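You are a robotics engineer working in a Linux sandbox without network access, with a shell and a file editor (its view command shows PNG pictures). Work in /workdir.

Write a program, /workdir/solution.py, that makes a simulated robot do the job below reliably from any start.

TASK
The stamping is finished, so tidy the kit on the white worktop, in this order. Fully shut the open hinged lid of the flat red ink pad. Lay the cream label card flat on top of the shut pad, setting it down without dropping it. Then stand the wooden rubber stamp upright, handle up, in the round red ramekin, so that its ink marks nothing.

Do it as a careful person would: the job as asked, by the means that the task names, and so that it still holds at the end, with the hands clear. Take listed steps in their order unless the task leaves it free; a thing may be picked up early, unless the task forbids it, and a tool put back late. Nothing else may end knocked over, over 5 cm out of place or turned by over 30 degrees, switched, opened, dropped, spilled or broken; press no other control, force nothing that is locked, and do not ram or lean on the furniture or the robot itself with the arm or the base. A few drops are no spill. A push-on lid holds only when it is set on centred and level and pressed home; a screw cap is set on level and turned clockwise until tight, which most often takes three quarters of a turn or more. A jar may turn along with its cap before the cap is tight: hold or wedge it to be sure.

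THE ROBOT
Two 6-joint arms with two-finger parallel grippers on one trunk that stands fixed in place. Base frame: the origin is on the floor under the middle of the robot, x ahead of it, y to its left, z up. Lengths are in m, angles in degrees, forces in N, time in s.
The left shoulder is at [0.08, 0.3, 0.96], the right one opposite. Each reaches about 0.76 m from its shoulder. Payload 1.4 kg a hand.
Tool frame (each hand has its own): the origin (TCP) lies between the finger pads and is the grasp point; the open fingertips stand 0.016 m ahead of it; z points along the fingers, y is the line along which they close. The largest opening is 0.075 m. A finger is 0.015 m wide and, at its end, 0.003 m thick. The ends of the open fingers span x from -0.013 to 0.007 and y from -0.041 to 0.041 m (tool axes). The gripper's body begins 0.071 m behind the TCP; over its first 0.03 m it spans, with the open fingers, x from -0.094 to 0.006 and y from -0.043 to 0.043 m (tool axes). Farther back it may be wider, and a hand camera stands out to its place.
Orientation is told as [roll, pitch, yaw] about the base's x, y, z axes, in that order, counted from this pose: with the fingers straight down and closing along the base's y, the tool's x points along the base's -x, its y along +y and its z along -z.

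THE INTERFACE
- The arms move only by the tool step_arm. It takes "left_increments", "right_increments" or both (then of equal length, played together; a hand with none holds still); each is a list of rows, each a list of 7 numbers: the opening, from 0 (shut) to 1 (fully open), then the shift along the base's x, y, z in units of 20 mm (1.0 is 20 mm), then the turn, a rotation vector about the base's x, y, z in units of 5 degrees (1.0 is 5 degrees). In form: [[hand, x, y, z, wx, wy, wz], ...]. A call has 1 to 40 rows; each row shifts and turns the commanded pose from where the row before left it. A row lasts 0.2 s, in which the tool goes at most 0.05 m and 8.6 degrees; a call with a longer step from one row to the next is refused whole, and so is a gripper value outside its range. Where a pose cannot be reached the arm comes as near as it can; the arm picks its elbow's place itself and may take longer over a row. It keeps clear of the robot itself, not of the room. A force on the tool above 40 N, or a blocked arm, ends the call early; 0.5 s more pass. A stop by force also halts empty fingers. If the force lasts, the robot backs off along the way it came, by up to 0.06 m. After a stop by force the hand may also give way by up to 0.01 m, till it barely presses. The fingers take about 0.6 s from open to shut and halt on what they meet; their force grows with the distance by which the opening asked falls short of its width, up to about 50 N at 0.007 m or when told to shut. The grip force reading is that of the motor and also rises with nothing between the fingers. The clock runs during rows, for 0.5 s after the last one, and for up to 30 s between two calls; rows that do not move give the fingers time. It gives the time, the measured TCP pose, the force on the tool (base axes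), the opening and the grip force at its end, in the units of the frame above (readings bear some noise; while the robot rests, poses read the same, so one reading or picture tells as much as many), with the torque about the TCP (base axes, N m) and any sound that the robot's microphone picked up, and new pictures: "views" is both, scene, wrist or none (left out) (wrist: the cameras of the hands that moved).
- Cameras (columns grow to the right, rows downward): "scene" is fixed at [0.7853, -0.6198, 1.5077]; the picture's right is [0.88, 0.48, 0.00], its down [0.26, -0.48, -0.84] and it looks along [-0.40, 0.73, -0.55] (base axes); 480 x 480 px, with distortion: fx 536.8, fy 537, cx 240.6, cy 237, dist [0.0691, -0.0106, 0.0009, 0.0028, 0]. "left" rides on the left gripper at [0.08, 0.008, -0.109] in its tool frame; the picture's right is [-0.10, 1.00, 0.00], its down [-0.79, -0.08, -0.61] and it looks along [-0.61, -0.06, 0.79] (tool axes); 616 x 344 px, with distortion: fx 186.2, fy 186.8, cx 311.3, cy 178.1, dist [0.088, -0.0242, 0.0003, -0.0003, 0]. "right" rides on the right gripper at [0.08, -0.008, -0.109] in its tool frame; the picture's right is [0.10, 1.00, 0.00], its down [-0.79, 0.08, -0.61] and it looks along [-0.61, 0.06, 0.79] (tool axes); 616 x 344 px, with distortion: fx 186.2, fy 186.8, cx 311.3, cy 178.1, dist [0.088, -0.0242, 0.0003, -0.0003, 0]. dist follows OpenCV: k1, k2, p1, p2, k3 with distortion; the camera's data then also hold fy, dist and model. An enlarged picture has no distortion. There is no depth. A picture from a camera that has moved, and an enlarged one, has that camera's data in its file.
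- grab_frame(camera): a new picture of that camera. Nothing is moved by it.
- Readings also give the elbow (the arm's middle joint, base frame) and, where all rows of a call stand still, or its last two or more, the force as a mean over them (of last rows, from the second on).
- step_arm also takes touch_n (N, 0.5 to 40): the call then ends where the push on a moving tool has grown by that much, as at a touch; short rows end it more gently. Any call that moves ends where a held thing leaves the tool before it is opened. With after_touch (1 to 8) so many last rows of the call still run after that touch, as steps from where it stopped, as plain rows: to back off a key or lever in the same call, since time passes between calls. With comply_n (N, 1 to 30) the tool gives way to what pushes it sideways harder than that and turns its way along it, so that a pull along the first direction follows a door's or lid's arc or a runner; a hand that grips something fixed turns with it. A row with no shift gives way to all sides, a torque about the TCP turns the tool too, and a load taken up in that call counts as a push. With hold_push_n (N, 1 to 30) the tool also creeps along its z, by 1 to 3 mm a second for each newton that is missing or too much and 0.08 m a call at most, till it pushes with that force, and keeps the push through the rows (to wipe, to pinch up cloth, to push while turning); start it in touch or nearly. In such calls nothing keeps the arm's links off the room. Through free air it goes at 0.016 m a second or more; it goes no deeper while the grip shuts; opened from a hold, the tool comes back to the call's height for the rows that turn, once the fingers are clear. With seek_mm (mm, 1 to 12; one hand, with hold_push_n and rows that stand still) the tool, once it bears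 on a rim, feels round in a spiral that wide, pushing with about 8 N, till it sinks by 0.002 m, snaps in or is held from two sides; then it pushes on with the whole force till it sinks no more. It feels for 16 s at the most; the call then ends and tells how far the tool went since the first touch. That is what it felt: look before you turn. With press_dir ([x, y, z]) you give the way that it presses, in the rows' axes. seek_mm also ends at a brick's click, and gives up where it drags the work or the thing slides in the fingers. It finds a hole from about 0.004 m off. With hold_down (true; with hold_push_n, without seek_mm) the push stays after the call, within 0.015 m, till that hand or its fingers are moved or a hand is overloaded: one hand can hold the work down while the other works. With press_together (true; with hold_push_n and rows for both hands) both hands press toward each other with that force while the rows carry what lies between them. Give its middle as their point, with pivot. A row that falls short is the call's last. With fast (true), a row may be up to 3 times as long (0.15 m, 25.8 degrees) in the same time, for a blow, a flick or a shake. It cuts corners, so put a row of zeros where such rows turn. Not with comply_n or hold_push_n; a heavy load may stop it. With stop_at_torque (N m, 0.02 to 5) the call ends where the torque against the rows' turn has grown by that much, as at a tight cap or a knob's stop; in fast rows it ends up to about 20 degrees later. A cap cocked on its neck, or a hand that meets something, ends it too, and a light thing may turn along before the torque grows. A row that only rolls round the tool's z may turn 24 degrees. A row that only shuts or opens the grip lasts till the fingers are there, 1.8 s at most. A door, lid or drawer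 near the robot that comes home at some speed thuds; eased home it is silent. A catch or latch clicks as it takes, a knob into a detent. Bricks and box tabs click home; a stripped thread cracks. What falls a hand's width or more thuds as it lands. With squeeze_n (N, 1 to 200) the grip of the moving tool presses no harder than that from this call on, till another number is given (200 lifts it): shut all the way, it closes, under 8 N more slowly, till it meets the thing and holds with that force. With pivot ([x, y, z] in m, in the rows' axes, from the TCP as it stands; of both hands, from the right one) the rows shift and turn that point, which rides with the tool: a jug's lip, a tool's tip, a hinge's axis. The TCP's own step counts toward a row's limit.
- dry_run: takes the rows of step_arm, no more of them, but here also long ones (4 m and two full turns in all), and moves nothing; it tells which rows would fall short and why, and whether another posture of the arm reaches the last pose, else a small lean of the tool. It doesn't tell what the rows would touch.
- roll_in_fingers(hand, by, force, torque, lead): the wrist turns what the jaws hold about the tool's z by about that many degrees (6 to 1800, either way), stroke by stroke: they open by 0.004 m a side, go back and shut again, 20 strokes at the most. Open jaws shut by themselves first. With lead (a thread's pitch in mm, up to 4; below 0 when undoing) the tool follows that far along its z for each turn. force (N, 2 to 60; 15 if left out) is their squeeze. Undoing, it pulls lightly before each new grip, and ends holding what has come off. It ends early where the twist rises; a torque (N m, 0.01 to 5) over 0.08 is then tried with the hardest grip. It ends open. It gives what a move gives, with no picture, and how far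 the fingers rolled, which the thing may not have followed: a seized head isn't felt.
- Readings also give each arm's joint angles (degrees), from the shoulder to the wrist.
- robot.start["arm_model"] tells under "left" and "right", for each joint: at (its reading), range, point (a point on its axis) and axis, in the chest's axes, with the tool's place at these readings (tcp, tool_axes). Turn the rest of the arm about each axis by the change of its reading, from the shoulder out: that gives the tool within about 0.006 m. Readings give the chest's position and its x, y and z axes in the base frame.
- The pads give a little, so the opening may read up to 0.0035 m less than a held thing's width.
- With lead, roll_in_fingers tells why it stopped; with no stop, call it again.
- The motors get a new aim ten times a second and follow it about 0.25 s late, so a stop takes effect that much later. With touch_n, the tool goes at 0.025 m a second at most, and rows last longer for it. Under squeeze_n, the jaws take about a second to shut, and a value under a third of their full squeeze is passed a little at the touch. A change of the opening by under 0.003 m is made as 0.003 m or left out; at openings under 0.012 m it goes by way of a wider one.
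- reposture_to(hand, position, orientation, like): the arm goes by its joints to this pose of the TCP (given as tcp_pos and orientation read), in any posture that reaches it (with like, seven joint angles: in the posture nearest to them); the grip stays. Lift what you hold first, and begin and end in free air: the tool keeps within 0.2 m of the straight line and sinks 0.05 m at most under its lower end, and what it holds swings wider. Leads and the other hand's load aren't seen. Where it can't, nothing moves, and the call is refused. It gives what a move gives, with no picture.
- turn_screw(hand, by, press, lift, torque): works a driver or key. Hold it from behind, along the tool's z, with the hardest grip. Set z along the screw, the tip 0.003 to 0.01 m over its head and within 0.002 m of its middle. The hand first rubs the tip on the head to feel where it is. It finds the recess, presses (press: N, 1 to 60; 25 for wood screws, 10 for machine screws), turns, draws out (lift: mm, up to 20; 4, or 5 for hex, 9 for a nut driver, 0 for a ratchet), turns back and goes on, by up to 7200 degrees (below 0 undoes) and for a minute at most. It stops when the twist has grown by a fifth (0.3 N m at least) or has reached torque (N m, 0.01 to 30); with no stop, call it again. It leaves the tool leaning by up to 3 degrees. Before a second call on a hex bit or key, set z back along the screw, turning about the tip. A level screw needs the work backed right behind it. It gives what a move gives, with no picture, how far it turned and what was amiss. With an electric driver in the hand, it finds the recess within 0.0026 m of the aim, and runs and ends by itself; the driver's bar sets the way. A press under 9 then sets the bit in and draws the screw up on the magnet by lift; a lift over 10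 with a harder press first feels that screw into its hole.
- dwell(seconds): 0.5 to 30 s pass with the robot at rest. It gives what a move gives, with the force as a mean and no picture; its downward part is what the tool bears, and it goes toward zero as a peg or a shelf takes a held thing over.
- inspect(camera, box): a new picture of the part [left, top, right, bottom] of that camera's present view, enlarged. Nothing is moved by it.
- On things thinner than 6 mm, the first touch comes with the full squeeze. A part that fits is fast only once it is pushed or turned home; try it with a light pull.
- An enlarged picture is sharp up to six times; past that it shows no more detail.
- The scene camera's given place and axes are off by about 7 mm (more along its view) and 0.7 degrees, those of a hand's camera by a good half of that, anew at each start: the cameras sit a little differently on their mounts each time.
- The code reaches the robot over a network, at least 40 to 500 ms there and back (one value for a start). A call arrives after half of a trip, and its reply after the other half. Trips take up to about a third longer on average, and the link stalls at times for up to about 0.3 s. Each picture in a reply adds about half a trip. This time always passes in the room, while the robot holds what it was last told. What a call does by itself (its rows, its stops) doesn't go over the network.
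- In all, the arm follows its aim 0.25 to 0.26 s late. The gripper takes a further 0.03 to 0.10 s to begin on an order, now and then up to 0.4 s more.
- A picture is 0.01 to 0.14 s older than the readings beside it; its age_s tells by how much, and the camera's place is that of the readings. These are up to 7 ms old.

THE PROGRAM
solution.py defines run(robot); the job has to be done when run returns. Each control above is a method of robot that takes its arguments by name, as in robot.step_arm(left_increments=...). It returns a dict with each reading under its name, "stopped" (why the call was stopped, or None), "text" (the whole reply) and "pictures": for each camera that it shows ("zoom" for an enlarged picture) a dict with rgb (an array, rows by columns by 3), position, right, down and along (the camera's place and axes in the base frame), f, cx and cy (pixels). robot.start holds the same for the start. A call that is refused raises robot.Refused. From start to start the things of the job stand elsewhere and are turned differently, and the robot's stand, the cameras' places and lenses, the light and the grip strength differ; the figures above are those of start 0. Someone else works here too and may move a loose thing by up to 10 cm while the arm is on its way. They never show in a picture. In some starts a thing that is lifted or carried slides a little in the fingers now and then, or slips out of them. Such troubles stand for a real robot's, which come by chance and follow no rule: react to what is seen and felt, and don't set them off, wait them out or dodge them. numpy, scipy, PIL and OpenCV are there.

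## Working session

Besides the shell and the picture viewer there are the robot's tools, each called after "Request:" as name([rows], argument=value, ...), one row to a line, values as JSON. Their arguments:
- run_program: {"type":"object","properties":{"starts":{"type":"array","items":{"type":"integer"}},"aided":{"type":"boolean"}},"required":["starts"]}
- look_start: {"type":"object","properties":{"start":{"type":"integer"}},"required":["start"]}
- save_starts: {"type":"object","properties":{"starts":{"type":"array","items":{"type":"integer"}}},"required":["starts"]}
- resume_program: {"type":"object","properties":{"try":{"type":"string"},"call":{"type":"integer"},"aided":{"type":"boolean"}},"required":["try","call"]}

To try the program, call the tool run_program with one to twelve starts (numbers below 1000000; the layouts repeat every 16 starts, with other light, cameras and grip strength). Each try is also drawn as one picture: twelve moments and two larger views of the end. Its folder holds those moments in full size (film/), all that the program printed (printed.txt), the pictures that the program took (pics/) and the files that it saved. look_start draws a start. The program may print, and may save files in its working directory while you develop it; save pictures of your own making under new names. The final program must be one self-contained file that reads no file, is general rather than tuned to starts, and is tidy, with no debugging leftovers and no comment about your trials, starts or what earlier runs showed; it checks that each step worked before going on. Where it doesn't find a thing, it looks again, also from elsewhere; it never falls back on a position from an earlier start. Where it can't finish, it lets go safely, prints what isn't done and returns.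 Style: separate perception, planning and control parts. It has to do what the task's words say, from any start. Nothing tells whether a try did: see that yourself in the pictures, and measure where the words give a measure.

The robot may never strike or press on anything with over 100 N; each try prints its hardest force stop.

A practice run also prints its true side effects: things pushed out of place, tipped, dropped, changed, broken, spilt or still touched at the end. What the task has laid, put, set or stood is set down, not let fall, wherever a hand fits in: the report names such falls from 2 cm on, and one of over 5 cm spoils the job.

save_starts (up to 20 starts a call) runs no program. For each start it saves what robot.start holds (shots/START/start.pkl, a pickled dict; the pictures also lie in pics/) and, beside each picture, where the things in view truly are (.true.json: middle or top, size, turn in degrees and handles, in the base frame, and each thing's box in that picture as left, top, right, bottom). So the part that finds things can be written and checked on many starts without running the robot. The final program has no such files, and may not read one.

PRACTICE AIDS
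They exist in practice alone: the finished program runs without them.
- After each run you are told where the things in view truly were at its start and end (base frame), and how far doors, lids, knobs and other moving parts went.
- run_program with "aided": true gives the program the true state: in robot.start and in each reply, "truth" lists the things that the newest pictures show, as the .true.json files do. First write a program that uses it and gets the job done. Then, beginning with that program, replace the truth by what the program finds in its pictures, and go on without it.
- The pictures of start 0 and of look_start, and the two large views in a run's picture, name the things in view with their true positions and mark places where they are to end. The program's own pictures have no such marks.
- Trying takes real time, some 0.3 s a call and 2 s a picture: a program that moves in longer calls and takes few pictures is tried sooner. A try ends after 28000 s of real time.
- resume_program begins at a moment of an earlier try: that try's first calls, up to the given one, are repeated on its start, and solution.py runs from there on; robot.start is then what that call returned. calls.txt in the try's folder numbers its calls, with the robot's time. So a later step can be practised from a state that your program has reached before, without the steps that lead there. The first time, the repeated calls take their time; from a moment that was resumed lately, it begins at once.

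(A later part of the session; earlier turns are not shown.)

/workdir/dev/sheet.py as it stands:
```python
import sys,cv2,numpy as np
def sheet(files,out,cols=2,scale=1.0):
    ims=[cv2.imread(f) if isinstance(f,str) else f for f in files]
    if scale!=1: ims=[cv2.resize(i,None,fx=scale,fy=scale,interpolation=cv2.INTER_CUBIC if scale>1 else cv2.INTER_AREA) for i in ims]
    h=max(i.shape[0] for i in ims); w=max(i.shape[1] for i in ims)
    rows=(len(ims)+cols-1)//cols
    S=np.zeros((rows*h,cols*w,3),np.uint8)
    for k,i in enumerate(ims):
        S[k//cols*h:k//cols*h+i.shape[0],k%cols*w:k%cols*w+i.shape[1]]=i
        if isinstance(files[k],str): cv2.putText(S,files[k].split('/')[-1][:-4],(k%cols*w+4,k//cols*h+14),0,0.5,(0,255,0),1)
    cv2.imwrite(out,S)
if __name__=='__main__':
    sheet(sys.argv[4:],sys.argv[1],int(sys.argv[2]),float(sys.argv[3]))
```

```bash
cd /workdir && ls && ls runs 2>/dev/null | tail -30; cat dev/hook.py; cat dev/lg.sh
```

```text
dev
pics
runs
shots
solution.py
src
start0
003_start0
006_start1
006_start11
006_start13
006_start6
007_start1
008_start17
008_start3
008_start33
009_start5
009_start7
010_start14
010_start2
010_start8
011_start10
011_start2
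011_start4
011_start9
012_start10
012_start2
012_start4
012_start9
013_start1
013_start10
013_start12
013_start15
013_start2
013_start3
013_start8
013_start9


# ---- dev hook (never part of the final program)
import pickle, time, traceback
_LOG=[]; _T={}; _N={'pad':'ink pad','ramekin':'ramekin','stamp':'rubber stamp','card':'label card'}
def _log(*a):
    with open('log.txt','a') as f: print(*a,file=f)
def _keep(*e):
    with open('log.pkl','ab') as f: pickle.dump(e,f)
class _Proxy:
    def __init__(s,r): s._r=r; s.start=r.start; s.Refused=r.Refused; s.n=0; s.t=0; _keep('start',{},r.start)
    def __getattr__(s,k):
        def call(**kw):
            rep=getattr(s._r,k)(**kw); s.n+=1; s.t=rep.get('time_s',s.t); _keep(k,kw,rep)
            for t in rep.get('truth',[]): _T[t['name']]=t
            if rep.get('heard') or rep.get('stopped'): _log('      !!',s.n,rep.get('heard'),rep.get('stopped'))
            return rep
        return call
def _truth():
    o=''
    for n,m in _N.items():
        if m in _T: t=_T[m]; o+=f" {n[:2]}({t['centre'][0]*1000:.0f},{t['centre'][1]*1000:.0f},{(t['foot_top_z'][0] if n!='card' else t['centre'][2]-.0005)*1000-910:.0f},y{t['yaw']:.0f},t{t['tilt']:.0f})"
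    if 'ink pad lid' in _T: o+=f" lid{_T['ink pad lid']['now']}"
    return o
def _est(b):
    o=''
    for n in THINGS:
        if n in b.things:
            p=b.pose(n); o+=f" {n[:2]}({p[0,3]*1000:.0f},{p[1,3]*1000:.0f},{p[2,3]*1000:.0f},y{yaw_of(p):.0f},t{tilt_of(p):.0f})"
    if 'pad' in b.things: o+=f" lid{b.angle('pad'):.1f}"
    if 'edge' in b.things: o+=f" e{b.place('edge')[0]*1000:.0f}"
    return o
def _wrap(cls,name,post):
    f=getattr(cls,name)
    def g(self,*a,**k):
        r=f(self,*a,**k); post(self,r,a,k); return r
    setattr(cls,name,g)
_u=View._undistorted
def _und(self,p):
    r=_u(self,p); self.rgb=r[0].clip(0,255).astype(np.uint8); return r
View._undistorted=_und
_study=Eyes.study
def _studied(self,view,sought=()):
    b=self.belief; _keep('before',{'camera':view.camera,'sought':tuple(sought),'fingers':set(self.fingers_seen)},dict(state=b.state,cov=b.covariance,slots=b.slots,things={n:vars(t) for n,t in b.things.items()},readings=b.readings))
    seen=_study(self,view,sought); im=view.rgb[...,::-1].copy(); cam=b.camera(view.camera,view.given)
    for n in (*THINGS,'edge'):
        if n in b.things:
            l=SHAPES[n].outline(view,inverse(cam)@b.pose(n),b.angle(n))
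            for u in l.pixels[view.shows(l.pixels)]: cv2.circle(im,(int(u[0]*16),int(u[1]*16)),10,(0,200,0) if n in seen else (255,0,0),-1,cv2.LINE_AA,4)
    cv2.imwrite(f'v{_P.n:03d}.jpg',im)
    _log(f"  v{_P.n:03d} {view.camera[:2]} saw {''.join(n[0] if n in seen else '-' for n in (*THINGS,'edge'))} want {''.join(n[0] for n in sought)} moved {''.join(n[0] for n in self.moved)} E{_est(b)}")
    return seen
Eyes.study=_studied
def _moved(name):
    def post(self,r,a,k):
        e=untwist(inverse(self.aimed)@self.pose); e=self.pose[:3,:3]@e[3:]
        _log(f"  {_P.n:4d} {_P.t:5.0f}s {self.side[0]} {name} tip{(self.tip*1000).round().astype(int).tolist()} err{e.round(1).tolist()} w{self.width*1000:.1f} T{_truth()}")
    return post
for _m in ('travel','glide','brush','settle','grip','press','slide'): _wrap(Arm,_m,_moved(_m))
def _announce(name):
    f=getattr(Job,name)
    def g(self,*a,**k):
        _log('==',name,_P.n); _P.marks.append(f'{name.split(chr(95))[0]}{_P.n}'); return f(self,*a,**k)
    setattr(Job,name,g)
for _m in [m for m in vars(Job) if m.split('_')[0] in('tip','press','drag','pinch','put','nudge','grasp','review','let','turn','get')]: _announce(_m)
_run=run
def run(robot):
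    global _P
    _P=_Proxy(robot); _P.marks=[]; t=time.time()
    try: _run(_P)
    except Exception: _log(traceback.format_exc()); print(traceback.format_exc()[-600:])
    print(' '.join(_P.marks),f'calls {_P.n} sim {_P.t:.0f}s real {time.time()-t:.0f}s')
#!/bin/bash
# lg.sh run [drop-pattern things] : compact log
sed -E "s/ (${2:-ra|st})\([^)]*\)//g; s/ +/ /g; s/, /,/g" /workdir/runs/$1/log.txt | awk '{ if ($4=="settle" && $1==last) next; last=$1; print }'
```

```bash
cd /workdir; ls runs/013_start12; cd dev; ./lg.sh 013_start12 'ra|st|ca' | head -50
```

```text
calls.txt
film
film.png
log.pkl
log.txt
pics
printed.txt
solution.py
v007.jpg
v008.jpg
v009.jpg
v011.jpg
v013.jpg
v015.jpg
v018.jpg
v020.jpg
v021.jpg
v022.jpg
v024.jpg
v028.jpg
v029.jpg
v030.jpg
v032.jpg
v037.jpg
v038.jpg
v040.jpg
v046.jpg
v047.jpg
v048.jpg
v051.jpg
v062.jpg
v063.jpg
v064.jpg
v066.jpg
v073.jpg
v074.jpg
v075.jpg
v078.jpg
v091.jpg
v092.jpg
v093.jpg
v103.jpg
v104.jpg
v106.jpg
v107.jpg
v108.jpg
v109.jpg
v112.jpg
v114.jpg
v123.jpg
v130.jpg
v131.jpg
v132.jpg
v139.jpg
v140.jpg
v142.jpg
v144.jpg
v150.jpg
v153.jpg
v155.jpg
v156.jpg
v157.jpg
v161.jpg
v162.jpg
v163.jpg
v165.jpg
v166.jpg
v167.jpg
v169.jpg
v170.jpg
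v171.jpg
v173.jpg
v174.jpg
v175.jpg
v177.jpg
v178.jpg
v179.jpg
v181.jpg
v182.jpg
v183.jpg
v184.jpg
 1 2s l glide tip[284,299,91] err[0.8,-1.1,0.6] w75.0 T pa(602,-41,0,y-160,t0) lid92.2
 2 4s r glide tip[281,-305,92] err[-0.4,-2.3,1.6] w75.0 T pa(602,-41,0,y-160,t0) lid92.2
 3 6s l travel tip[320,308,259] err[-1.7,-0.3,0.1] w75.0 T pa(602,-41,0,y-160,t0) lid92.2
 5 9s r travel tip[306,-194,261] err[-3.8,-0.4,1.5] w75.0 T pa(602,-41,0,y-160,t0) lid92.2
 v007 sc saw -rs-- want prsce moved E
 v008 le saw prsc- want prsce moved E pa(604,-42,-0,y-161,t0) lid94.6
 v009 ri saw prsc- want prsce moved E pa(606,-39,0,y-160,t0) lid92.2
 10 14s l travel tip[351,271,194] err[1.9,2.4,-2.9] w75.0 T pa(602,-41,0,y-160,t0) lid92.2
 v011 le saw prsc- want prsce moved E pa(604,-39,0,y-160,t0) lid92.5
 12 18s l travel tip[469,133,175] err[-1.0,-2.7,-2.7] w75.0 T pa(602,-41,0,y-160,t0) lid92.2
 v013 le saw p--ce want prsce moved E pa(603,-41,0,y-160,t0) lid92.5 e379
 14 25s l travel tip[481,259,175] err[0.2,-0.2,-3.4] w75.0 T pa(602,-41,0,y-160,t0) lid92.2
 v015 le saw -rs-- want prsce moved E pa(602,-40,0,y-160,t0) lid92.4 e378
 16 28s l travel tip[321,309,261] err[-0.7,0.4,2.3] w75.0 T pa(602,-41,0,y-160,t0) lid92.2
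 17 31s r travel tip[336,-33,181] err[-1.2,0.1,3.8] w75.0 T pa(602,-41,0,y-160,t0) lid92.2
 v018 ri saw pr-c- want prsce moved E pa(601,-39,0,y-160,t0) lid92.3 e378
 19 34s r travel tip[440,29,162] err[0.9,0.6,-8.2] w75.0 T pa(602,-41,0,y-160,t0) lid92.2
 v020 ri saw -rsce want prsce moved E pa(604,-39,0,y-160,t0) lid92.4 e380
== tip_lid 20
 v021 sc saw prs-- want moved E pa(604,-38,0,y-160,t0) lid92.4 e380
 v022 le saw prsc- want moved E pa(604,-38,0,y-160,t0) lid92.5 e380
 23 40s r travel tip[607,-121,122] err[-0.7,-1.6,-1.3] w0.0 T pa(602,-41,0,y-160,t0) lid92.2
 v024 ri saw pr--- want p moved E pa(602,-39,0,y-160,t0) lid92.5 e378
 25 43s r glide tip[627,-110,80] err[-0.9,-0.3,-5.9] w0.0 T pa(602,-41,0,y-160,t0) lid92.2
 26 48s r brush tip[599,-30,48] err[1.0,-0.6,0.4] w0.0 T pa(602,-41,0,y-160,t0) lid3.6
 27 50s r glide tip[602,-28,81] err[3.4,1.1,2.9] w0.0 T pa(602,-41,0,y-160,t0) lid3.6
 v028 ri saw pr--- want p moved E pa(602,-39,0,y-160,t0) lid3.5 e378
== press_lid 28
 v029 sc saw prs-- want moved E pa(601,-39,0,y-160,t0) lid4.4 e378
 v030 le saw prsc- want moved E pa(602,-38,0,y-160,t0) lid4.1 e378
 31 52s r travel tip[599,-17,76] err[0.6,2.1,-1.7] w0.0 T pa(602,-41,0,y-160,t0) lid3.6
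 v032 ri saw pr--- want p moved E pa(601,-39,0,y-160,t0) lid3.9 e378
 33 54s r glide tip[598,-17,32] err[0.7,1.8,0.2] w0.0 T pa(602,-41,0,y-160,t0) lid3.6
 34 56s r press tip[600,-16,23] err[2.4,3.3,-2.9] w0.0 T pa(602,-41,0,y-160,t0) lid1.1
 !! 35 click stopped in row 3 (right hand): the force on the tool passed its limit at 40 N (the readings are from after the stop); the commanded pose is now the measured one
== get_clear 35
 36 59s r glide tip[600,-17,46] err[-1.2,-1.4,2.3] w0.0 T pa(603,-40,0,y-160,t0) lid-0.0
== press_lid 36
 v037 sc saw prs-- want moved E pa(602,-39,0,y-160,t0) lid3.8 e378
 v038 le saw prsc- want moved E pa(602,-39,0,y-160,t0) lid3.2 e378
 39 61s r travel tip[599,-17,84] err[1.1,1.7,7.9] w0.0 T pa(603,-40,0,y-160,t0) lid0.0
 v040 ri saw pr--- want p moved E pa(602,-39,0,y-160,t0) lid2.8 e378
 41 63s r glide tip[597,-19,41] err[-1.2,0.1,10.3] w0.0 T pa(603,-40,0,y-160,t0) lid0.0
 43 65s r settle tip[597,-20,30] err[-1.0,-0.4,-0.7] w0.0 T pa(603,-40,0,y-160,t0) lid0.0
 44 67s r press tip[598,-19,21] err[-0.1,-0.1,-3.5] w0.0 T pa(604,-39,0,y-160,t0) lid0.0
 45 69s r glide tip[599,-19,86] err[0.7,0.4,14.1] w0.0 T pa(605,-39,0,y-160,t0) lid0.0
 v046 ri saw pr--- want p moved E pa(605,-39,0,y-160,t0) lid0.2 e378
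== drag_card 46
 v047 sc saw prs-- want moved E pa(605,-38,0,y-160,t0) lid0.0 e378
 v048 le saw prsc- want moved E pa(604,-38,0,y-160,t0) lid0.0 e378
```

```bash
cd /workdir && cat runs/013_start12/printed.txt | tail -20; cat > dev/q2.py <<'E'
import sys,pickle,numpy as np
def load(run):
    out=[]
    with open(f'/workdir/runs/{run}/log.pkl','rb') as f:
        while True:
            try: out.append(pickle.load(f))
            except EOFError: break
    return out
if __name__=='__main__':
    L=[e for e in load(sys.argv[1]) if e[0] not in('before','start')]
    for n in range(int(sys.argv[2]),int(sys.argv[3])+1):
        k,kw,r=L[n-1]
        if k!='step_arm': print(n,k); continue
        s='left' if 'left_increments' in kw else 'right'
        rows=np.array(kw[s+'_increments'])
        print(n,s[0],len(rows),'sum',(rows[:,1:4].sum(0)*20).round(1),(rows[:,4:].sum(0)*5).round(1),'F',r[s+'_contact_force'],'M',r[s+'_moment'],'pos',r[s+'_tcp_pos'],'w',r[s+'_grip_width'],r.get('heard'),r['stopped'])
        if len(sys.argv)>4: print(r[s+'_joint angles'])
E
cd dev; python q2.py 013_start12 31 46 j
```

```text
A move was stopped: stopped in row 3 (right hand): the force on the tool passed its limit at 40 N (the readings are from after the stop); the commanded pose is now the measured one
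Done: the pad is shut, the card lies on it and the stamp stands in the ramekin.
tip20 press28 get35 press36 drag46 drag62 pinch73 put88 grasp107 put120 review179 calls 185 sim 253s real 417s
31 r 4 sum [ -2.4  12.2 -15.8] [-2.8  6.   3.1] F [-5.2, -2.2, -1.5] M [0.02, -0.03, -0.04] pos [0.5909, -0.025, 0.9955] w 0.0 None None
[27.1, 39.6, 0.0, 60.0, 29.7, 88.7, -1.0]
32 inspect
33 r 5 sum [ -1.4  -1.2 -48.5] [-0.1  0.2 -0.1] F [1.2, 0.7, 1.4] M [-0.02, 0.03, -0.03] pos [0.5905, -0.0249, 0.952] w 0.0 None None
[27.0, 40.0, 0.0, 69.0, 20.8, 88.3, -1.1]
34 r 4 sum [-14.   -8.3 -36.8] [-2.8  4.9 -0.3] F [3.7, 1.7, 4.8] M [0.06, 0.03, -0.03] pos [0.5923, -0.0234, 0.9428] w 0.0 None None
[27.1, 40.4, 0.0, 70.8, 17.9, 88.4, -1.0]
35 r 4 sum [-14.1  -7.4 -24.3] [-2.3  4.5 -0.1] F [-3.7, -2.4, 0.7] M [0.07, -0.11, -0.01] pos [0.5932, -0.0233, 0.9431] w 0.0 click stopped in row 3 (right hand): the force on the tool passed its limit at 40 N (the readings are from after the stop); the commanded pose is now the measured one
[27.1, 40.4, 0.0, 70.9, 17.5, 88.4, -1.0]
36 r 4 sum [ 0.5  0.3 35.9] [ 0.5 -1.  -0. ] F [3.4, 1.0, -0.8] M [-0.04, 0.02, -0.01] pos [0.592, -0.0247, 0.9654] w 0.0 None None
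[27.0, 40.0, 0.0, 66.0, 23.5, 88.4, -1.0]
37 grab_frame
38 inspect
39 r 3 sum [-0.9 -1.  38.2] [ 0.1 -0.5 -0.9] F [-0.2, -0.2, -1.6] M [0.02, -0.08, 0.06] pos [0.5913, -0.0247, 1.004] w 0.0 None None
[27.3, 39.6, 0.0, 58.4, 30.9, 89.4, -0.6]
40 inspect
41 r 4 sum [ -1.3  -1.5 -51.5] [-0.2  0.3  0.2] F [5.0, 1.3, 1.3] M [-0.03, 0.03, 0.0] pos [0.5894, -0.0267, 0.9617] w 0.0 None None
[27.2, 38.5, 0.0, 70.1, 20.0, 89.4, -0.6]
42 r 2 sum [ 1.5 -1.1 -8.9] [-0.5  1.   0.3] F [-3.9, -1.3, -0.6] M [0.0, -0.01, -0.07] pos [0.5894, -0.0276, 0.9596] w 0.0 None None
[27.0, 38.5, 0.0, 70.1, 20.2, 89.1, -0.9]
43 r 2 sum [ 0.5  1.  -8.3] [ 0.   1.  -0.3] F [-4.7, -1.3, -0.8] M [-0.01, -0.01, -0.06] pos [0.5894, -0.0273, 0.9506] w 0.0 None None
[27.0, 39.5, 0.0, 70.0, 20.3, 89.0, -0.7]
44 r 4 sum [-15.5  -7.8 -39.3] [-2.6  5.  -0. ] F [3.4, 2.0, 3.8] M [-0.05, 0.06, -0.03] pos [0.5904, -0.0269, 0.9418] w 0.0 None None
[27.0, 39.9, 0.0, 71.5, 18.2, 88.8, -0.7]
45 r 8 sum [ 15.2   8.7 111.6] [ 3.9 -8.   0.2] F [2.0, 0.7, -1.7] M [-0.02, -0.03, -0.03] pos [0.5915, -0.0263, 1.0059] w 0.0 None None
[27.0, 38.2, 0.0, 60.9, 28.7, 88.8, -0.7]
46 inspect
```

```bash
cd /workdir/dev; ./lg.sh 013_start12 'pa|ca' | sed -n '/grasp_stamp/,$p' | sed -E 's/ lid[-0-9.]+//; s/ e[0-9]+$//' | cut -c1-150
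```

```text
== grasp_stamp 107
 v108 sc saw prsc- want moved E ra(627,214,0,y4,t0) st(465,354,0,y172,t0)
 v109 le saw prsc- want moved E ra(627,214,0,y4,t0) st(466,354,0,y172,t0)
 110 162s r travel tip[305,-200,254] err[-6.7,-5.5,-1.9] w75.0 T ra(630,209,0,y-162,t0) st(470,350,0,y-9,t0)
 111 165s l travel tip[433,347,88] err[1.6,-1.6,-4.3] w75.0 T ra(630,209,0,y-162,t0) st(470,350,0,y-9,t0)
 v112 le saw -rs-- want s moved E ra(626,213,0,y4,t0) st(464,353,0,y172,t0)
 113 168s l glide tip[466,352,52] err[-0.4,-1.1,-2.4] w75.0 T ra(630,209,0,y-162,t0) st(470,350,0,y-9,t0)
 v114 le saw prsc- want s moved E ra(625,214,0,y5,t0) st(463,353,0,y172,t0)
 115 170s l glide tip[475,355,44] err[0.3,0.1,-1.6] w75.0 T ra(630,209,0,y-162,t0) st(470,350,0,y-9,t0)
 118 173s l settle tip[475,355,46] err[0.5,0.0,0.1] w75.0 T ra(630,209,0,y-162,t0) st(470,350,0,y-9,t0)
 119 174s l grip tip[476,355,47] err[1.4,-0.1,1.4] w40.0 T ra(630,209,0,y-162,t0) st(470,350,0,y-9,t0)
 120 176s l grip tip[476,355,47] err[1.3,-0.0,1.4] w30.0 T ra(630,209,0,y-162,t0) st(470,350,0,y-9,t0)
== put_stamp 120
 121 179s l glide tip[475,356,115] err[0.1,0.4,-0.8] w30.0 T ra(630,209,0,y-162,t0) st(469,350,68,y-9,t0)
 122 183s l glide tip[637,215,119] err[0.5,2.2,3.7] w30.0 T ra(630,209,0,y-162,t0) st(630,213,72,y-25,t0)
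 v123 le saw prsc- want r moved c E ra(625,214,0,y5,t0) st(624,216,76,y152,t8)
 124 186s l glide tip[636,208,87] err[-2.2,-3.0,-10.6] w30.0 T ra(630,209,0,y-162,t0) st(620,216,36,y-24,t11)
 129 191s l settle tip[630,214,72] err[-8.6,2.4,-23.7] w30.0 T ra(615,218,-8,y-157,t20) st(609,219,19,y-24,t27)
 v130 le saw p-sc- want sr moved c E ra(626,213,0,y5,t0) st(597,223,33,y153,t22)
 v131 sc saw ----- want sr moved c E ra(626,213,0,y5,t0) st(597,223,33,y153,t22)
 v132 ri saw p--c- want sr moved c E ra(626,213,0,y5,t0) st(596,222,33,y153,t22)
 133 195s l glide tip[636,214,83] err[-8.0,4.5,-23.5] w30.0 T ra(618,218,0,y-158,t0) st(624,210,31,y-25,t9)
 138 201s l settle tip[639,211,110] err[-3.8,1.3,1.9] w30.0 T ra(620,216,0,y-158,t0) st(627,207,59,y-25,t6)
 v139 le saw p-sc- want sr moved c E ra(626,213,0,y5,t0) st(619,213,62,y155,t2)
 v140 sc saw -rs-- want sr moved rc E ra(614,221,0,y3,t0) st(618,213,62,y156,t3)
 141 203s l glide tip[631,217,110] err[-0.4,-1.0,1.1] w30.0 T ra(620,216,0,y-158,t0) st(621,215,59,y-25,t2)
 v142 le saw prsc- want sr moved rc E ra(614,221,0,y2,t0) st(613,220,61,y155,t0)
 143 205s l glide tip[631,219,102] err[-0.3,1.1,1.3] w30.0 T ra(620,216,0,y-158,t0) st(622,217,51,y-25,t2)
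 v144 le saw prsc- want sr moved rc E ra(614,221,0,y1,t0) st(615,222,53,y155,t1)
 145 208s l glide tip[631,220,81] err[0.4,1.3,1.8] w30.0 T ra(620,216,0,y-158,t0) st(622,217,32,y-25,t2)
 149 212s l settle tip[632,219,78] err[0.6,-0.1,-1.6] w30.0 T ra(620,216,0,y-158,t0) st(623,218,28,y-25,t3)
 v150 le saw prsc- want sr moved rc E ra(614,221,0,y1,t0) st(622,222,29,y162,t13)
 151 214s l glide tip[616,224,81] err[2.2,2.2,-0.2] w30.0 T ra(619,217,0,y-157,t0) st(609,220,21,y-25,t10)
 152 215s l settle tip[613,223,81] err[-0.7,1.0,0.2] w30.0 T ra(616,218,0,y-156,t0) st(606,220,22,y-25,t10)
 v153 le saw prsc- want sr moved rc E ra(613,221,0,y1,t0) st(613,221,29,y162,t1)
 154 218s l glide tip[614,222,67] err[0.6,0.2,0.3] w30.0 T ra(615,218,0,y-156,t0) st(607,221,10,y-25,t10)
 v155 le saw p---- want sr moved rc E ra(613,221,0,y1,t0) st(613,221,17,y162,t1)
 v156 sc saw ----- want sr moved rc E ra(613,221,0,y1,t0) st(613,221,17,y162,t1)
 v157 ri saw pr-c- want sr moved rc E ra(613,221,0,y2,t0) st(613,221,17,y162,t1)
 158 222s l brush tip[616,221,66] err[1.7,-0.4,8.2] w30.0 T ra(615,218,0,y-156,t0) st(609,220,7,y-25,t12)
 159 224s l grip tip[615,221,59] err[1.3,-1.0,1.7] w54.9 T ra(615,218,0,y-156,t0) st(612,219,8,y-25,t0)
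 160 226s l glide tip[556,231,94] err[-2.2,0.0,0.6] w54.9 T ra(615,218,0,y-156,t0) st(612,219,8,y-25,t0)
 v161 le saw prsc- want sr moved r E ra(606,224,0,y4,t0) st(614,224,9,y172,t6)
 v162 sc saw -r--- want sr moved r E ra(608,223,0,y6,t0) st(614,223,9,y172,t6)
 v163 ri saw prsc- want sr moved r E ra(613,222,0,y7,t0) st(610,224,8,y178,t1)
 v165 le saw prsc- want sr moved r E ra(607,223,-0,y6,t1) st(610,224,8,y178,t1)
 v166 sc saw -r--- want sr moved r E ra(608,223,-0,y7,t1) st(610,224,8,y178,t1)
 v167 ri saw prsc- want sr moved r E ra(612,222,-0,y7,t1) st(610,224,8,y-179,t1)
 v169 le saw prsc- want sr moved r E ra(607,223,-0,y5,t1) st(610,224,8,y-180,t1)
 v170 sc saw -r--- want sr moved r E ra(608,223,-0,y7,t1) st(610,224,8,y-180,t1)
 v171 ri saw prsc- want sr moved r E ra(612,222,-0,y7,t1) st(610,224,8,y-179,t1)
 v173 le saw prsc- want sr moved r E ra(607,223,-0,y6,t1) st(610,224,8,y-180,t1)
 v174 sc saw -r--- want sr moved r E ra(608,223,-0,y6,t1) st(610,224,8,y-180,t1)
 v175 ri saw prsc- want sr moved r E ra(612,222,-0,y8,t1) st(610,224,8,y-179,t1)
 v177 le saw prsc- want sr moved E ra(611,222,-1,y6,t1) st(609,224,8,y-180,t1)
 v178 sc saw -r--- want sr moved E ra(609,222,-1,y6,t1) st(608,224,8,y-180,t1)
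 v179 ri saw prsc- want sr moved E ra(610,222,-1,y7,t1) st(608,224,8,y-179,t1)
== review 179
 180 249s l travel tip[319,310,267] err[-2.5,-0.0,6.3] w74.9 T ra(615,218,0,y-156,t0) st(612,219,8,y-25,t0)
 v181 sc saw -rsc- want moved s E ra(609,222,-1,y6,t1) st(606,223,8,y154,t1)
 v182 ri saw prsc- want moved s E ra(609,222,-0,y6,t1) st(606,223,8,y155,t1)
 v183 le saw pr-c- want pc moved E ra(609,222,-0,y7,t1) st(606,223,8,y155,t1)
 v184 le saw prsc- want sr moved E ra(609,222,-0,y7,t1) st(606,223,8,y157,t0)
 185 253s l travel tip[324,308,257] err[2.7,-0.3,-1.8] w74.9 T ra(615,218,0,y-156,t0) st(612,219,8,y-25,t0)
```

```bash
cd /workdir/dev; python q2.py 013_start12 121 145 j
```

```text
121 l 10 sum [-0.4 -0.6 69.9] [-0.2 -0.2  0. ] F [0.1, -0.4, -3.0] M [0.03, -0.08, 0.02] pos [0.4721, 0.3539, 1.0446] w 0.03 None None
[-7.6, -1.3, 0.0, 101.9, 31.3, 88.0, -5.6]
122 l 16 sum [ 161.5 -145.2   -4. ] [  0.    0.8 -16.5] F [-7.3, 1.3, -3.8] M [-0.02, -0.09, 0.06] pos [0.6335, 0.2118, 1.0495] w 0.03 None None
[8.6, 40.0, 0.0, 45.5, 46.0, 88.2, -5.4]
123 inspect
124 l 5 sum [ -9.5  -2.5 -60.7] [ 6.6 12.9  0.1] F [0.2, -1.1, 4.5] M [-0.06, 0.24, 0.0] pos [0.6333, 0.203, 1.0173] w 0.03 None None
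[10.7, 56.4, 0.0, 18.1, 65.4, 92.0, -6.8]
125 l 2 sum [ -4.7   6.6 -12.4] [0.6 2.5 0.5] F [0.7, -0.4, 5.9] M [0.09, 0.3, 0.07] pos [0.6338, 0.2062, 1.0162] w 0.03 None None
[10.4, 55.7, 0.0, 19.9, 64.4, 92.1, -6.8]
126 l 2 sum [ -1.1   0.2 -12.6] [ 0.3  1.6 -0.1] F [-3.0, -0.5, 6.1] M [0.07, 0.28, 0.02] pos [0.6362, 0.2051, 1.0153] w 0.03 None None
[10.5, 57.9, 0.0, 15.8, 66.0, 92.1, -7.1]
127 l 2 sum [-0.1 -0.2 -0. ] [-0.2  0.   0.6] F [-3.0, 1.0, 6.3] M [0.11, 0.24, -0.06] pos [0.6362, 0.2059, 1.0151] w 0.03 None None
[10.4, 58.1, 0.0, 15.4, 66.2, 92.2, -6.9]
128 l 2 sum [-0.3 -2.2 -0.1] [-0.6  0.1 -0.4] F [1.4, -1.1, 4.2] M [0.08, 0.17, -0.05] pos [0.6414, 0.2045, 1.009] w 0.03 None None
[10.5, 57.8, 0.0, 17.8, 63.8, 92.3, -7.4]
129 l 2 sum [-1.   0.5 31. ] [-0.9 -3.2  0.5] F [0.9, -0.2, -0.7] M [0.04, -0.02, -0.06] pos [0.6286, 0.2083, 1.0032] w 0.03 None None
[10.3, 57.5, 0.0, 18.1, 67.0, 92.1, -6.7]
130 inspect
131 inspect
132 inspect
133 l 8 sum [15.  -3.4 35.9] [ -7.6 -22.8  -0.7] F [8.0, -2.0, 1.7] M [0.09, 0.08, 0.03] pos [0.6303, 0.2102, 1.0148] w 0.03 None None
[9.0, 30.2, 0.0, 73.6, 21.1, 88.7, -5.3]
134 l 2 sum [ 5.2 -4.8 24.8] [-0.  -3.6 -1.1] F [0.2, -0.2, -2.3] M [0.02, 0.09, 0.09] pos [0.6333, 0.2068, 1.0291] w 0.03 None None
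[9.2, 29.6, 0.0, 72.6, 20.6, 88.6, -5.6]
135 l 2 sum [ 2.3 -1.4 10.3] [-1.1 -1.3  0.2] F [0.4, -0.2, -2.0] M [0.07, 0.0, 0.02] pos [0.6372, 0.2037, 1.0462] w 0.03 None None
[9.2, 29.1, 0.0, 71.2, 20.2, 87.9, -5.1]
136 l 3 sum [  0.4   4.4 -49.9] [2.2 5.2 0.8] F [-3.5, 0.8, 1.7] M [0.01, 0.06, -0.07] pos [0.64, 0.2047, 1.0263] w 0.03 None None
[9.4, 30.7, 0.0, 72.2, 19.1, 88.8, -5.2]
137 l 2 sum [-9.7  0.7 34.7] [-0.7 -1.5 -0.7] F [1.9, 0.5, -3.2] M [0.02, -0.03, 0.02] pos [0.629, 0.2052, 1.0283] w 0.03 None None
[9.3, 29.9, 0.0, 71.4, 23.2, 88.2, -5.4]
138 l 2 sum [4.7 3.  3.6] [ 0.  -2.   0.8] F [5.8, -1.2, 1.8] M [-0.03, 0.05, 0.0] pos [0.6325, 0.2073, 1.0411] w 0.03 None None
[9.2, 28.6, 0.0, 72.3, 20.8, 88.5, -5.5]
139 inspect
140 inspect
141 l 3 sum [-9.1  8.7 -0.5] [-1.3 -3.  -0.7] F [7.0, -0.9, 1.7] M [0.04, 0.1, 0.06] pos [0.6247, 0.2161, 1.0407] w 0.03 None None
[8.0, 24.3, 0.0, 81.1, 13.1, 87.0, -5.8]
142 inspect
143 l 3 sum [  1.9   1.  -14.4] [-0.2  0.6  0.1] F [4.1, -1.9, 0.7] M [0.03, 0.05, 0.04] pos [0.6255, 0.2185, 1.0322] w 0.03 None None
[7.7, 24.3, 0.0, 83.3, 10.6, 86.6, -5.7]
144 inspect
145 l 4 sum [  0.7   0.4 -29.4] [0.4 1.2 0.2] F [-0.4, -0.8, 1.7] M [0.03, 0.05, 0.01] pos [0.6257, 0.2189, 1.0116] w 0.03 None None
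[7.6, 24.9, 0.0, 86.8, 6.7, 86.5, -5.6]
```

```bash
cd /workdir/dev; python sheet.py ../pics/a.png 2 1 ../runs/013_start12/v{114,123,130,139,142,150}.jpg
```

```text
(no output)
```

View /workdir/pics/a.png

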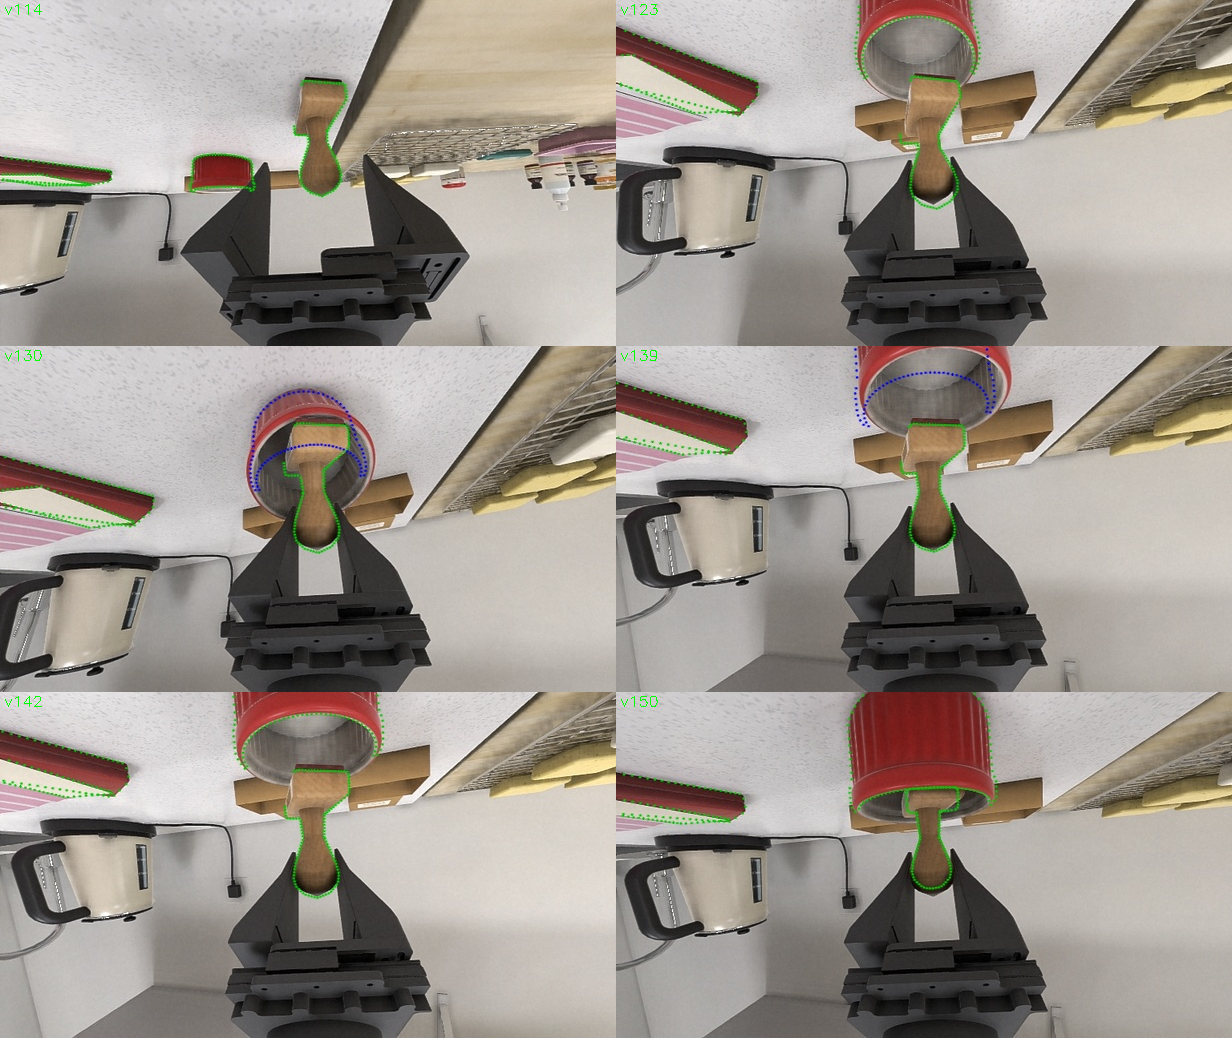

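```bash
cd /workdir/dev; for s in 1 8; do echo "#### $s"; ./lg.sh 013_start$s 'pa|ca' | sed -n '/put_stamp/,$p' | sed -E 's/ lid[-0-9.]+//; s/ e[0-9]+$//; s/want //; s/moved/m/' | cut -c1-130 | head -42; done
```

```text
#### 1
== put_stamp 102
 103 163s l glide tip[626,264,112] err[-1.8,-0.4,-2.4] w29.8 T ra(512,344,0,y-7,t0) st(612,263,67,y-77,t0)
 104 165s l glide tip[523,346,114] err[-1.8,-1.1,0.2] w29.8 T ra(512,344,0,y-7,t0) st(510,342,69,y-68,t1)
 v105 le saw prsc- r m c E ra(513,347,-0,y1,t0) st(511,345,70,y111,t1)
 106 167s l glide tip[526,348,105] err[-0.1,0.1,0.1] w29.8 T ra(512,344,0,y-7,t0) st(511,345,60,y-67,t0)
 v107 le saw prsc- sr m c E ra(514,347,-0,y0,t0) st(513,348,60,y112,t0)
 108 169s l glide tip[526,347,95] err[-0.6,0.3,0.2] w29.8 T ra(512,344,0,y-7,t0) st(512,344,50,y-67,t1)
 v109 le saw prsc- sr m c E ra(514,347,-0,y0,t0) st(514,347,51,y112,t1)
 110 171s l glide tip[527,348,73] err[0.2,0.6,-0.9] w29.8 T ra(512,344,0,y-7,t0) st(512,344,29,y-67,t0)
 v111 le saw prsc- sr m c E ra(514,347,-0,y0,t0) st(517,347,28,y113,t0)
 112 173s l glide tip[524,348,74] err[0.3,1.0,-1.6] w29.8 T ra(512,344,0,y-7,t0) st(509,344,29,y-67,t1)
 v113 le saw prsc- sr m c E ra(514,347,-0,y1,t0) st(514,347,28,y113,t0)
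 114 175s l glide tip[522,348,60] err[-1.2,0.8,-1.2] w29.8 T ra(512,344,0,y-7,t0) st(507,343,15,y-67,t1)
 v115 le saw prsc- sr m c E ra(513,347,-0,y1,t0) st(512,347,15,y114,t0)
 116 177s l brush tip[524,348,53] err[0.7,0.1,1.2] w29.8 T ra(512,344,0,y-7,t0) st(509,344,8,y-67,t1)
 117 179s l grip tip[524,347,53] err[1.1,-0.4,1.4] w54.8 T ra(512,344,0,y-7,t0) st(509,343,8,y-68,t0)
 118 182s l glide tip[483,342,118] err[1.4,-0.7,8.4] w54.8 T ra(512,344,0,y-7,t0) st(509,343,8,y-68,t0)
 v119 le saw prsc- sr m E ra(513,347,-0,y1,t0) st(513,346,7,y113,t0)
 v120 sc saw -rs-- sr m s E ra(513,346,-0,y1,t0) st(514,340,4,y110,t4)
 v121 ri saw prsc- sr m s E ra(513,346,-0,y1,t0) st(512,342,8,y110,t4)
 v123 le saw prsc- sr m E ra(513,346,-0,y1,t0) st(512,346,7,y113,t1)
 v124 sc saw -rs-- sr m s E ra(513,346,-0,y1,t0) st(512,341,6,y110,t4)
 v125 ri saw prsc- sr m s E ra(513,346,-0,y1,t0) st(512,342,8,y110,t4)
 v127 le saw prsc- sr m E ra(513,346,-0,y1,t0) st(512,346,7,y113,t0)
 v128 sc saw -rs-- sr m s E ra(512,346,0,y2,t0) st(512,340,5,y112,t4)
 v129 ri saw prsc- sr m s E ra(512,346,-0,y1,t0) st(511,342,8,y111,t4)
 v131 le saw prsc- sr m E ra(512,346,-0,y1,t0) st(512,345,7,y113,t0)
 v132 sc saw -rs-- sr m s E ra(512,346,0,y2,t0) st(512,340,5,y110,t4)
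 v133 ri saw prsc- sr m s E ra(512,346,0,y2,t0) st(511,342,8,y110,t4)
 v135 le saw prsc- sr m E ra(512,346,-0,y2,t0) st(511,345,7,y113,t0)
 v136 sc saw -rs-- sr m s E ra(512,346,0,y2,t0) st(511,340,5,y112,t4)
 v137 ri saw prsc- sr m s E ra(512,346,0,y2,t0) st(510,342,8,y112,t4)
 v139 le saw prsc- sr m E ra(512,346,-0,y2,t0) st(510,344,8,y112,t1)
 v140 sc saw -rs-- sr m s E ra(512,346,0,y2,t0) st(511,340,6,y112,t5)
 v141 ri saw prsc- sr m s E ra(512,346,0,y2,t0) st(510,341,8,y112,t4)
 v143 le saw prsc- sr m E ra(512,346,-0,y2,t0) st(511,345,7,y113,t0)
 v144 sc saw -rs-- sr m s E ra(512,346,0,y2,t0) st(511,339,5,y112,t5)
 v145 ri saw prsc- sr m s E ra(512,346,0,y2,t0) st(510,341,8,y112,t4)
 v147 le saw prsc- sr m E ra(512,346,-0,y2,t0) st(511,345,7,y113,t0)
 v148 sc saw -rs-- sr m s E ra(511,346,0,y2,t0) st(511,340,5,y111,t4)
 v149 ri saw prsc- sr m s E ra(511,346,-0,y3,t0) st(510,342,8,y110,t4)
 v151 le saw prsc- sr m E ra(511,346,-0,y3,t0) st(512,345,6,y113,t1)
#### 8
== put_stamp 90
 91 147s l glide tip[368,502,110] err[-2.1,-0.9,-4.5] w29.9 T ra(479,487,0,y173,t0) st(365,493,63,y121,t1)
 92 150s l glide tip[482,495,115] err[-0.2,0.2,0.8] w29.9 T ra(479,487,0,y173,t0) st(478,489,69,y112,t0)
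 v093 le saw prsc- r m E ra(473,489,0,y-4,t0) st(474,492,69,y111,t1)
 94 152s l glide tip[482,492,101] err[-1.2,-1.1,-4.0] w29.9 T ra(479,487,0,y173,t0) st(477,486,56,y112,t1)
 95 153s l settle tip[483,492,104] err[-0.2,-1.2,-0.9] w29.9 T ra(479,487,0,y173,t0) st(478,486,59,y112,t1)
 v096 le saw prsc- sr m E ra(473,489,0,y-4,t0) st(472,488,59,y111,t0)
 97 156s l glide tip[484,493,96] err[0.0,-0.7,0.2] w29.9 T ra(479,487,0,y173,t0) st(480,486,51,y112,t1)
 v098 le saw prsc- sr m E ra(473,489,0,y-4,t0) st(473,488,52,y111,t1)
 99 158s l glide tip[483,493,71] err[-0.9,-1.1,-3.6] w29.9 T ra(479,487,0,y173,t0) st(478,486,26,y112,t1)
 100 159s l settle tip[484,495,75] err[0.5,1.5,0.6] w29.9 T ra(479,487,0,y173,t0) st(481,487,30,y112,t1)
 v101 le saw prsc- sr m E ra(473,489,0,y-5,t0) st(475,489,30,y112,t0)
 102 161s l glide tip[483,494,61] err[-0.2,0.5,-0.6] w29.9 T ra(479,487,0,y173,t0) st(479,486,16,y112,t1)
 v103 le saw prsc- sr m E ra(473,489,0,y-5,t0) st(476,490,14,y113,t1)
 104 163s l glide tip[480,492,62] err[0.5,0.3,-0.9] w29.9 T ra(479,487,0,y173,t0) st(475,485,17,y112,t1)
 v105 le saw prsc- sr m E ra(473,489,0,y-5,t0) st(473,489,15,y113,t1)
 106 166s l brush tip[480,491,53] err[1.0,-0.6,0.4] w29.9 T ra(479,487,0,y173,t0) st(476,486,8,y112,t1)
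 107 168s l grip tip[480,492,53] err[0.8,-0.4,0.5] w55.0 T ra(479,487,0,y173,t0) st(476,486,8,y112,t0)
 108 171s l glide tip[442,474,116] err[1.0,0.1,6.1] w55.0 T ra(479,487,0,y173,t0) st(476,486,8,y112,t0)
 v109 le saw prsc- sr m E ra(473,489,0,y-5,t0) st(474,489,6,y112,t1)
 v110 sc saw prsc- sr m s E ra(473,489,0,y-5,t0) st(471,481,6,y113,t5)
 v111 ri saw prsc- sr m s E ra(473,489,0,y-5,t0) st(470,482,8,y113,t5)
 v113 le saw prsc- sr m s E ra(473,489,0,y-5,t0) st(472,488,7,y112,t1)
 v114 sc saw prsc- sr m s E ra(473,489,0,y-5,t0) st(471,482,7,y116,t4)
 v115 ri saw prsc- sr m s E ra(473,488,0,y-5,t0) st(470,483,8,y116,t4)
 v117 le saw prsc- sr m E ra(473,488,0,y-5,t0) st(471,487,7,y112,t1)
 v118 sc saw prsc- sr m s E ra(472,488,0,y-5,t0) st(471,481,7,y114,t5)
 v119 ri saw prsc- sr m s E ra(472,488,0,y-5,t0) st(470,482,8,y113,t5)
 v121 le saw prsc- sr m s E ra(472,488,0,y-5,t0) st(471,487,7,y112,t1)
 v122 sc saw prsc- sr m s E ra(472,488,0,y-6,t0) st(471,482,7,y116,t5)
 v123 ri saw prsc- sr m s E ra(472,488,0,y-6,t0) st(470,483,8,y116,t4)
 v125 le saw prsc- sr m s E ra(472,488,0,y-6,t0) st(472,488,7,y112,t1)
 v126 sc saw prsc- sr m s E ra(472,488,0,y-6,t0) st(471,481,6,y114,t5)
 v127 ri saw prsc- sr m s E ra(472,488,0,y-6,t0) st(470,482,8,y113,t5)
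 v129 le saw prsc- sr m s E ra(472,488,0,y-6,t0) st(472,487,7,y111,t1)
 v130 sc saw prsc- sr m s E ra(472,488,0,y-6,t0) st(471,481,7,y116,t5)
 v131 ri saw prsc- sr m s E ra(472,488,0,y-6,t0) st(470,482,8,y116,t5)
 v133 le saw prsc- sr m s E ra(472,488,0,y-6,t0) st(472,487,7,y112,t1)
 v134 sc saw prsc- sr m s E ra(472,488,0,y-6,t0) st(471,481,7,y116,t5)
 v135 ri saw prsc- sr m s E ra(472,488,0,y-6,t0) st(470,483,8,y117,t4)
 v137 le saw prsc- sr m s E ra(472,488,0,y-6,t0) st(472,488,6,y112,t1)
 v138 sc saw prsc- sr m s E ra(472,488,0,y-6,t0) st(471,481,6,y115,t5)
```

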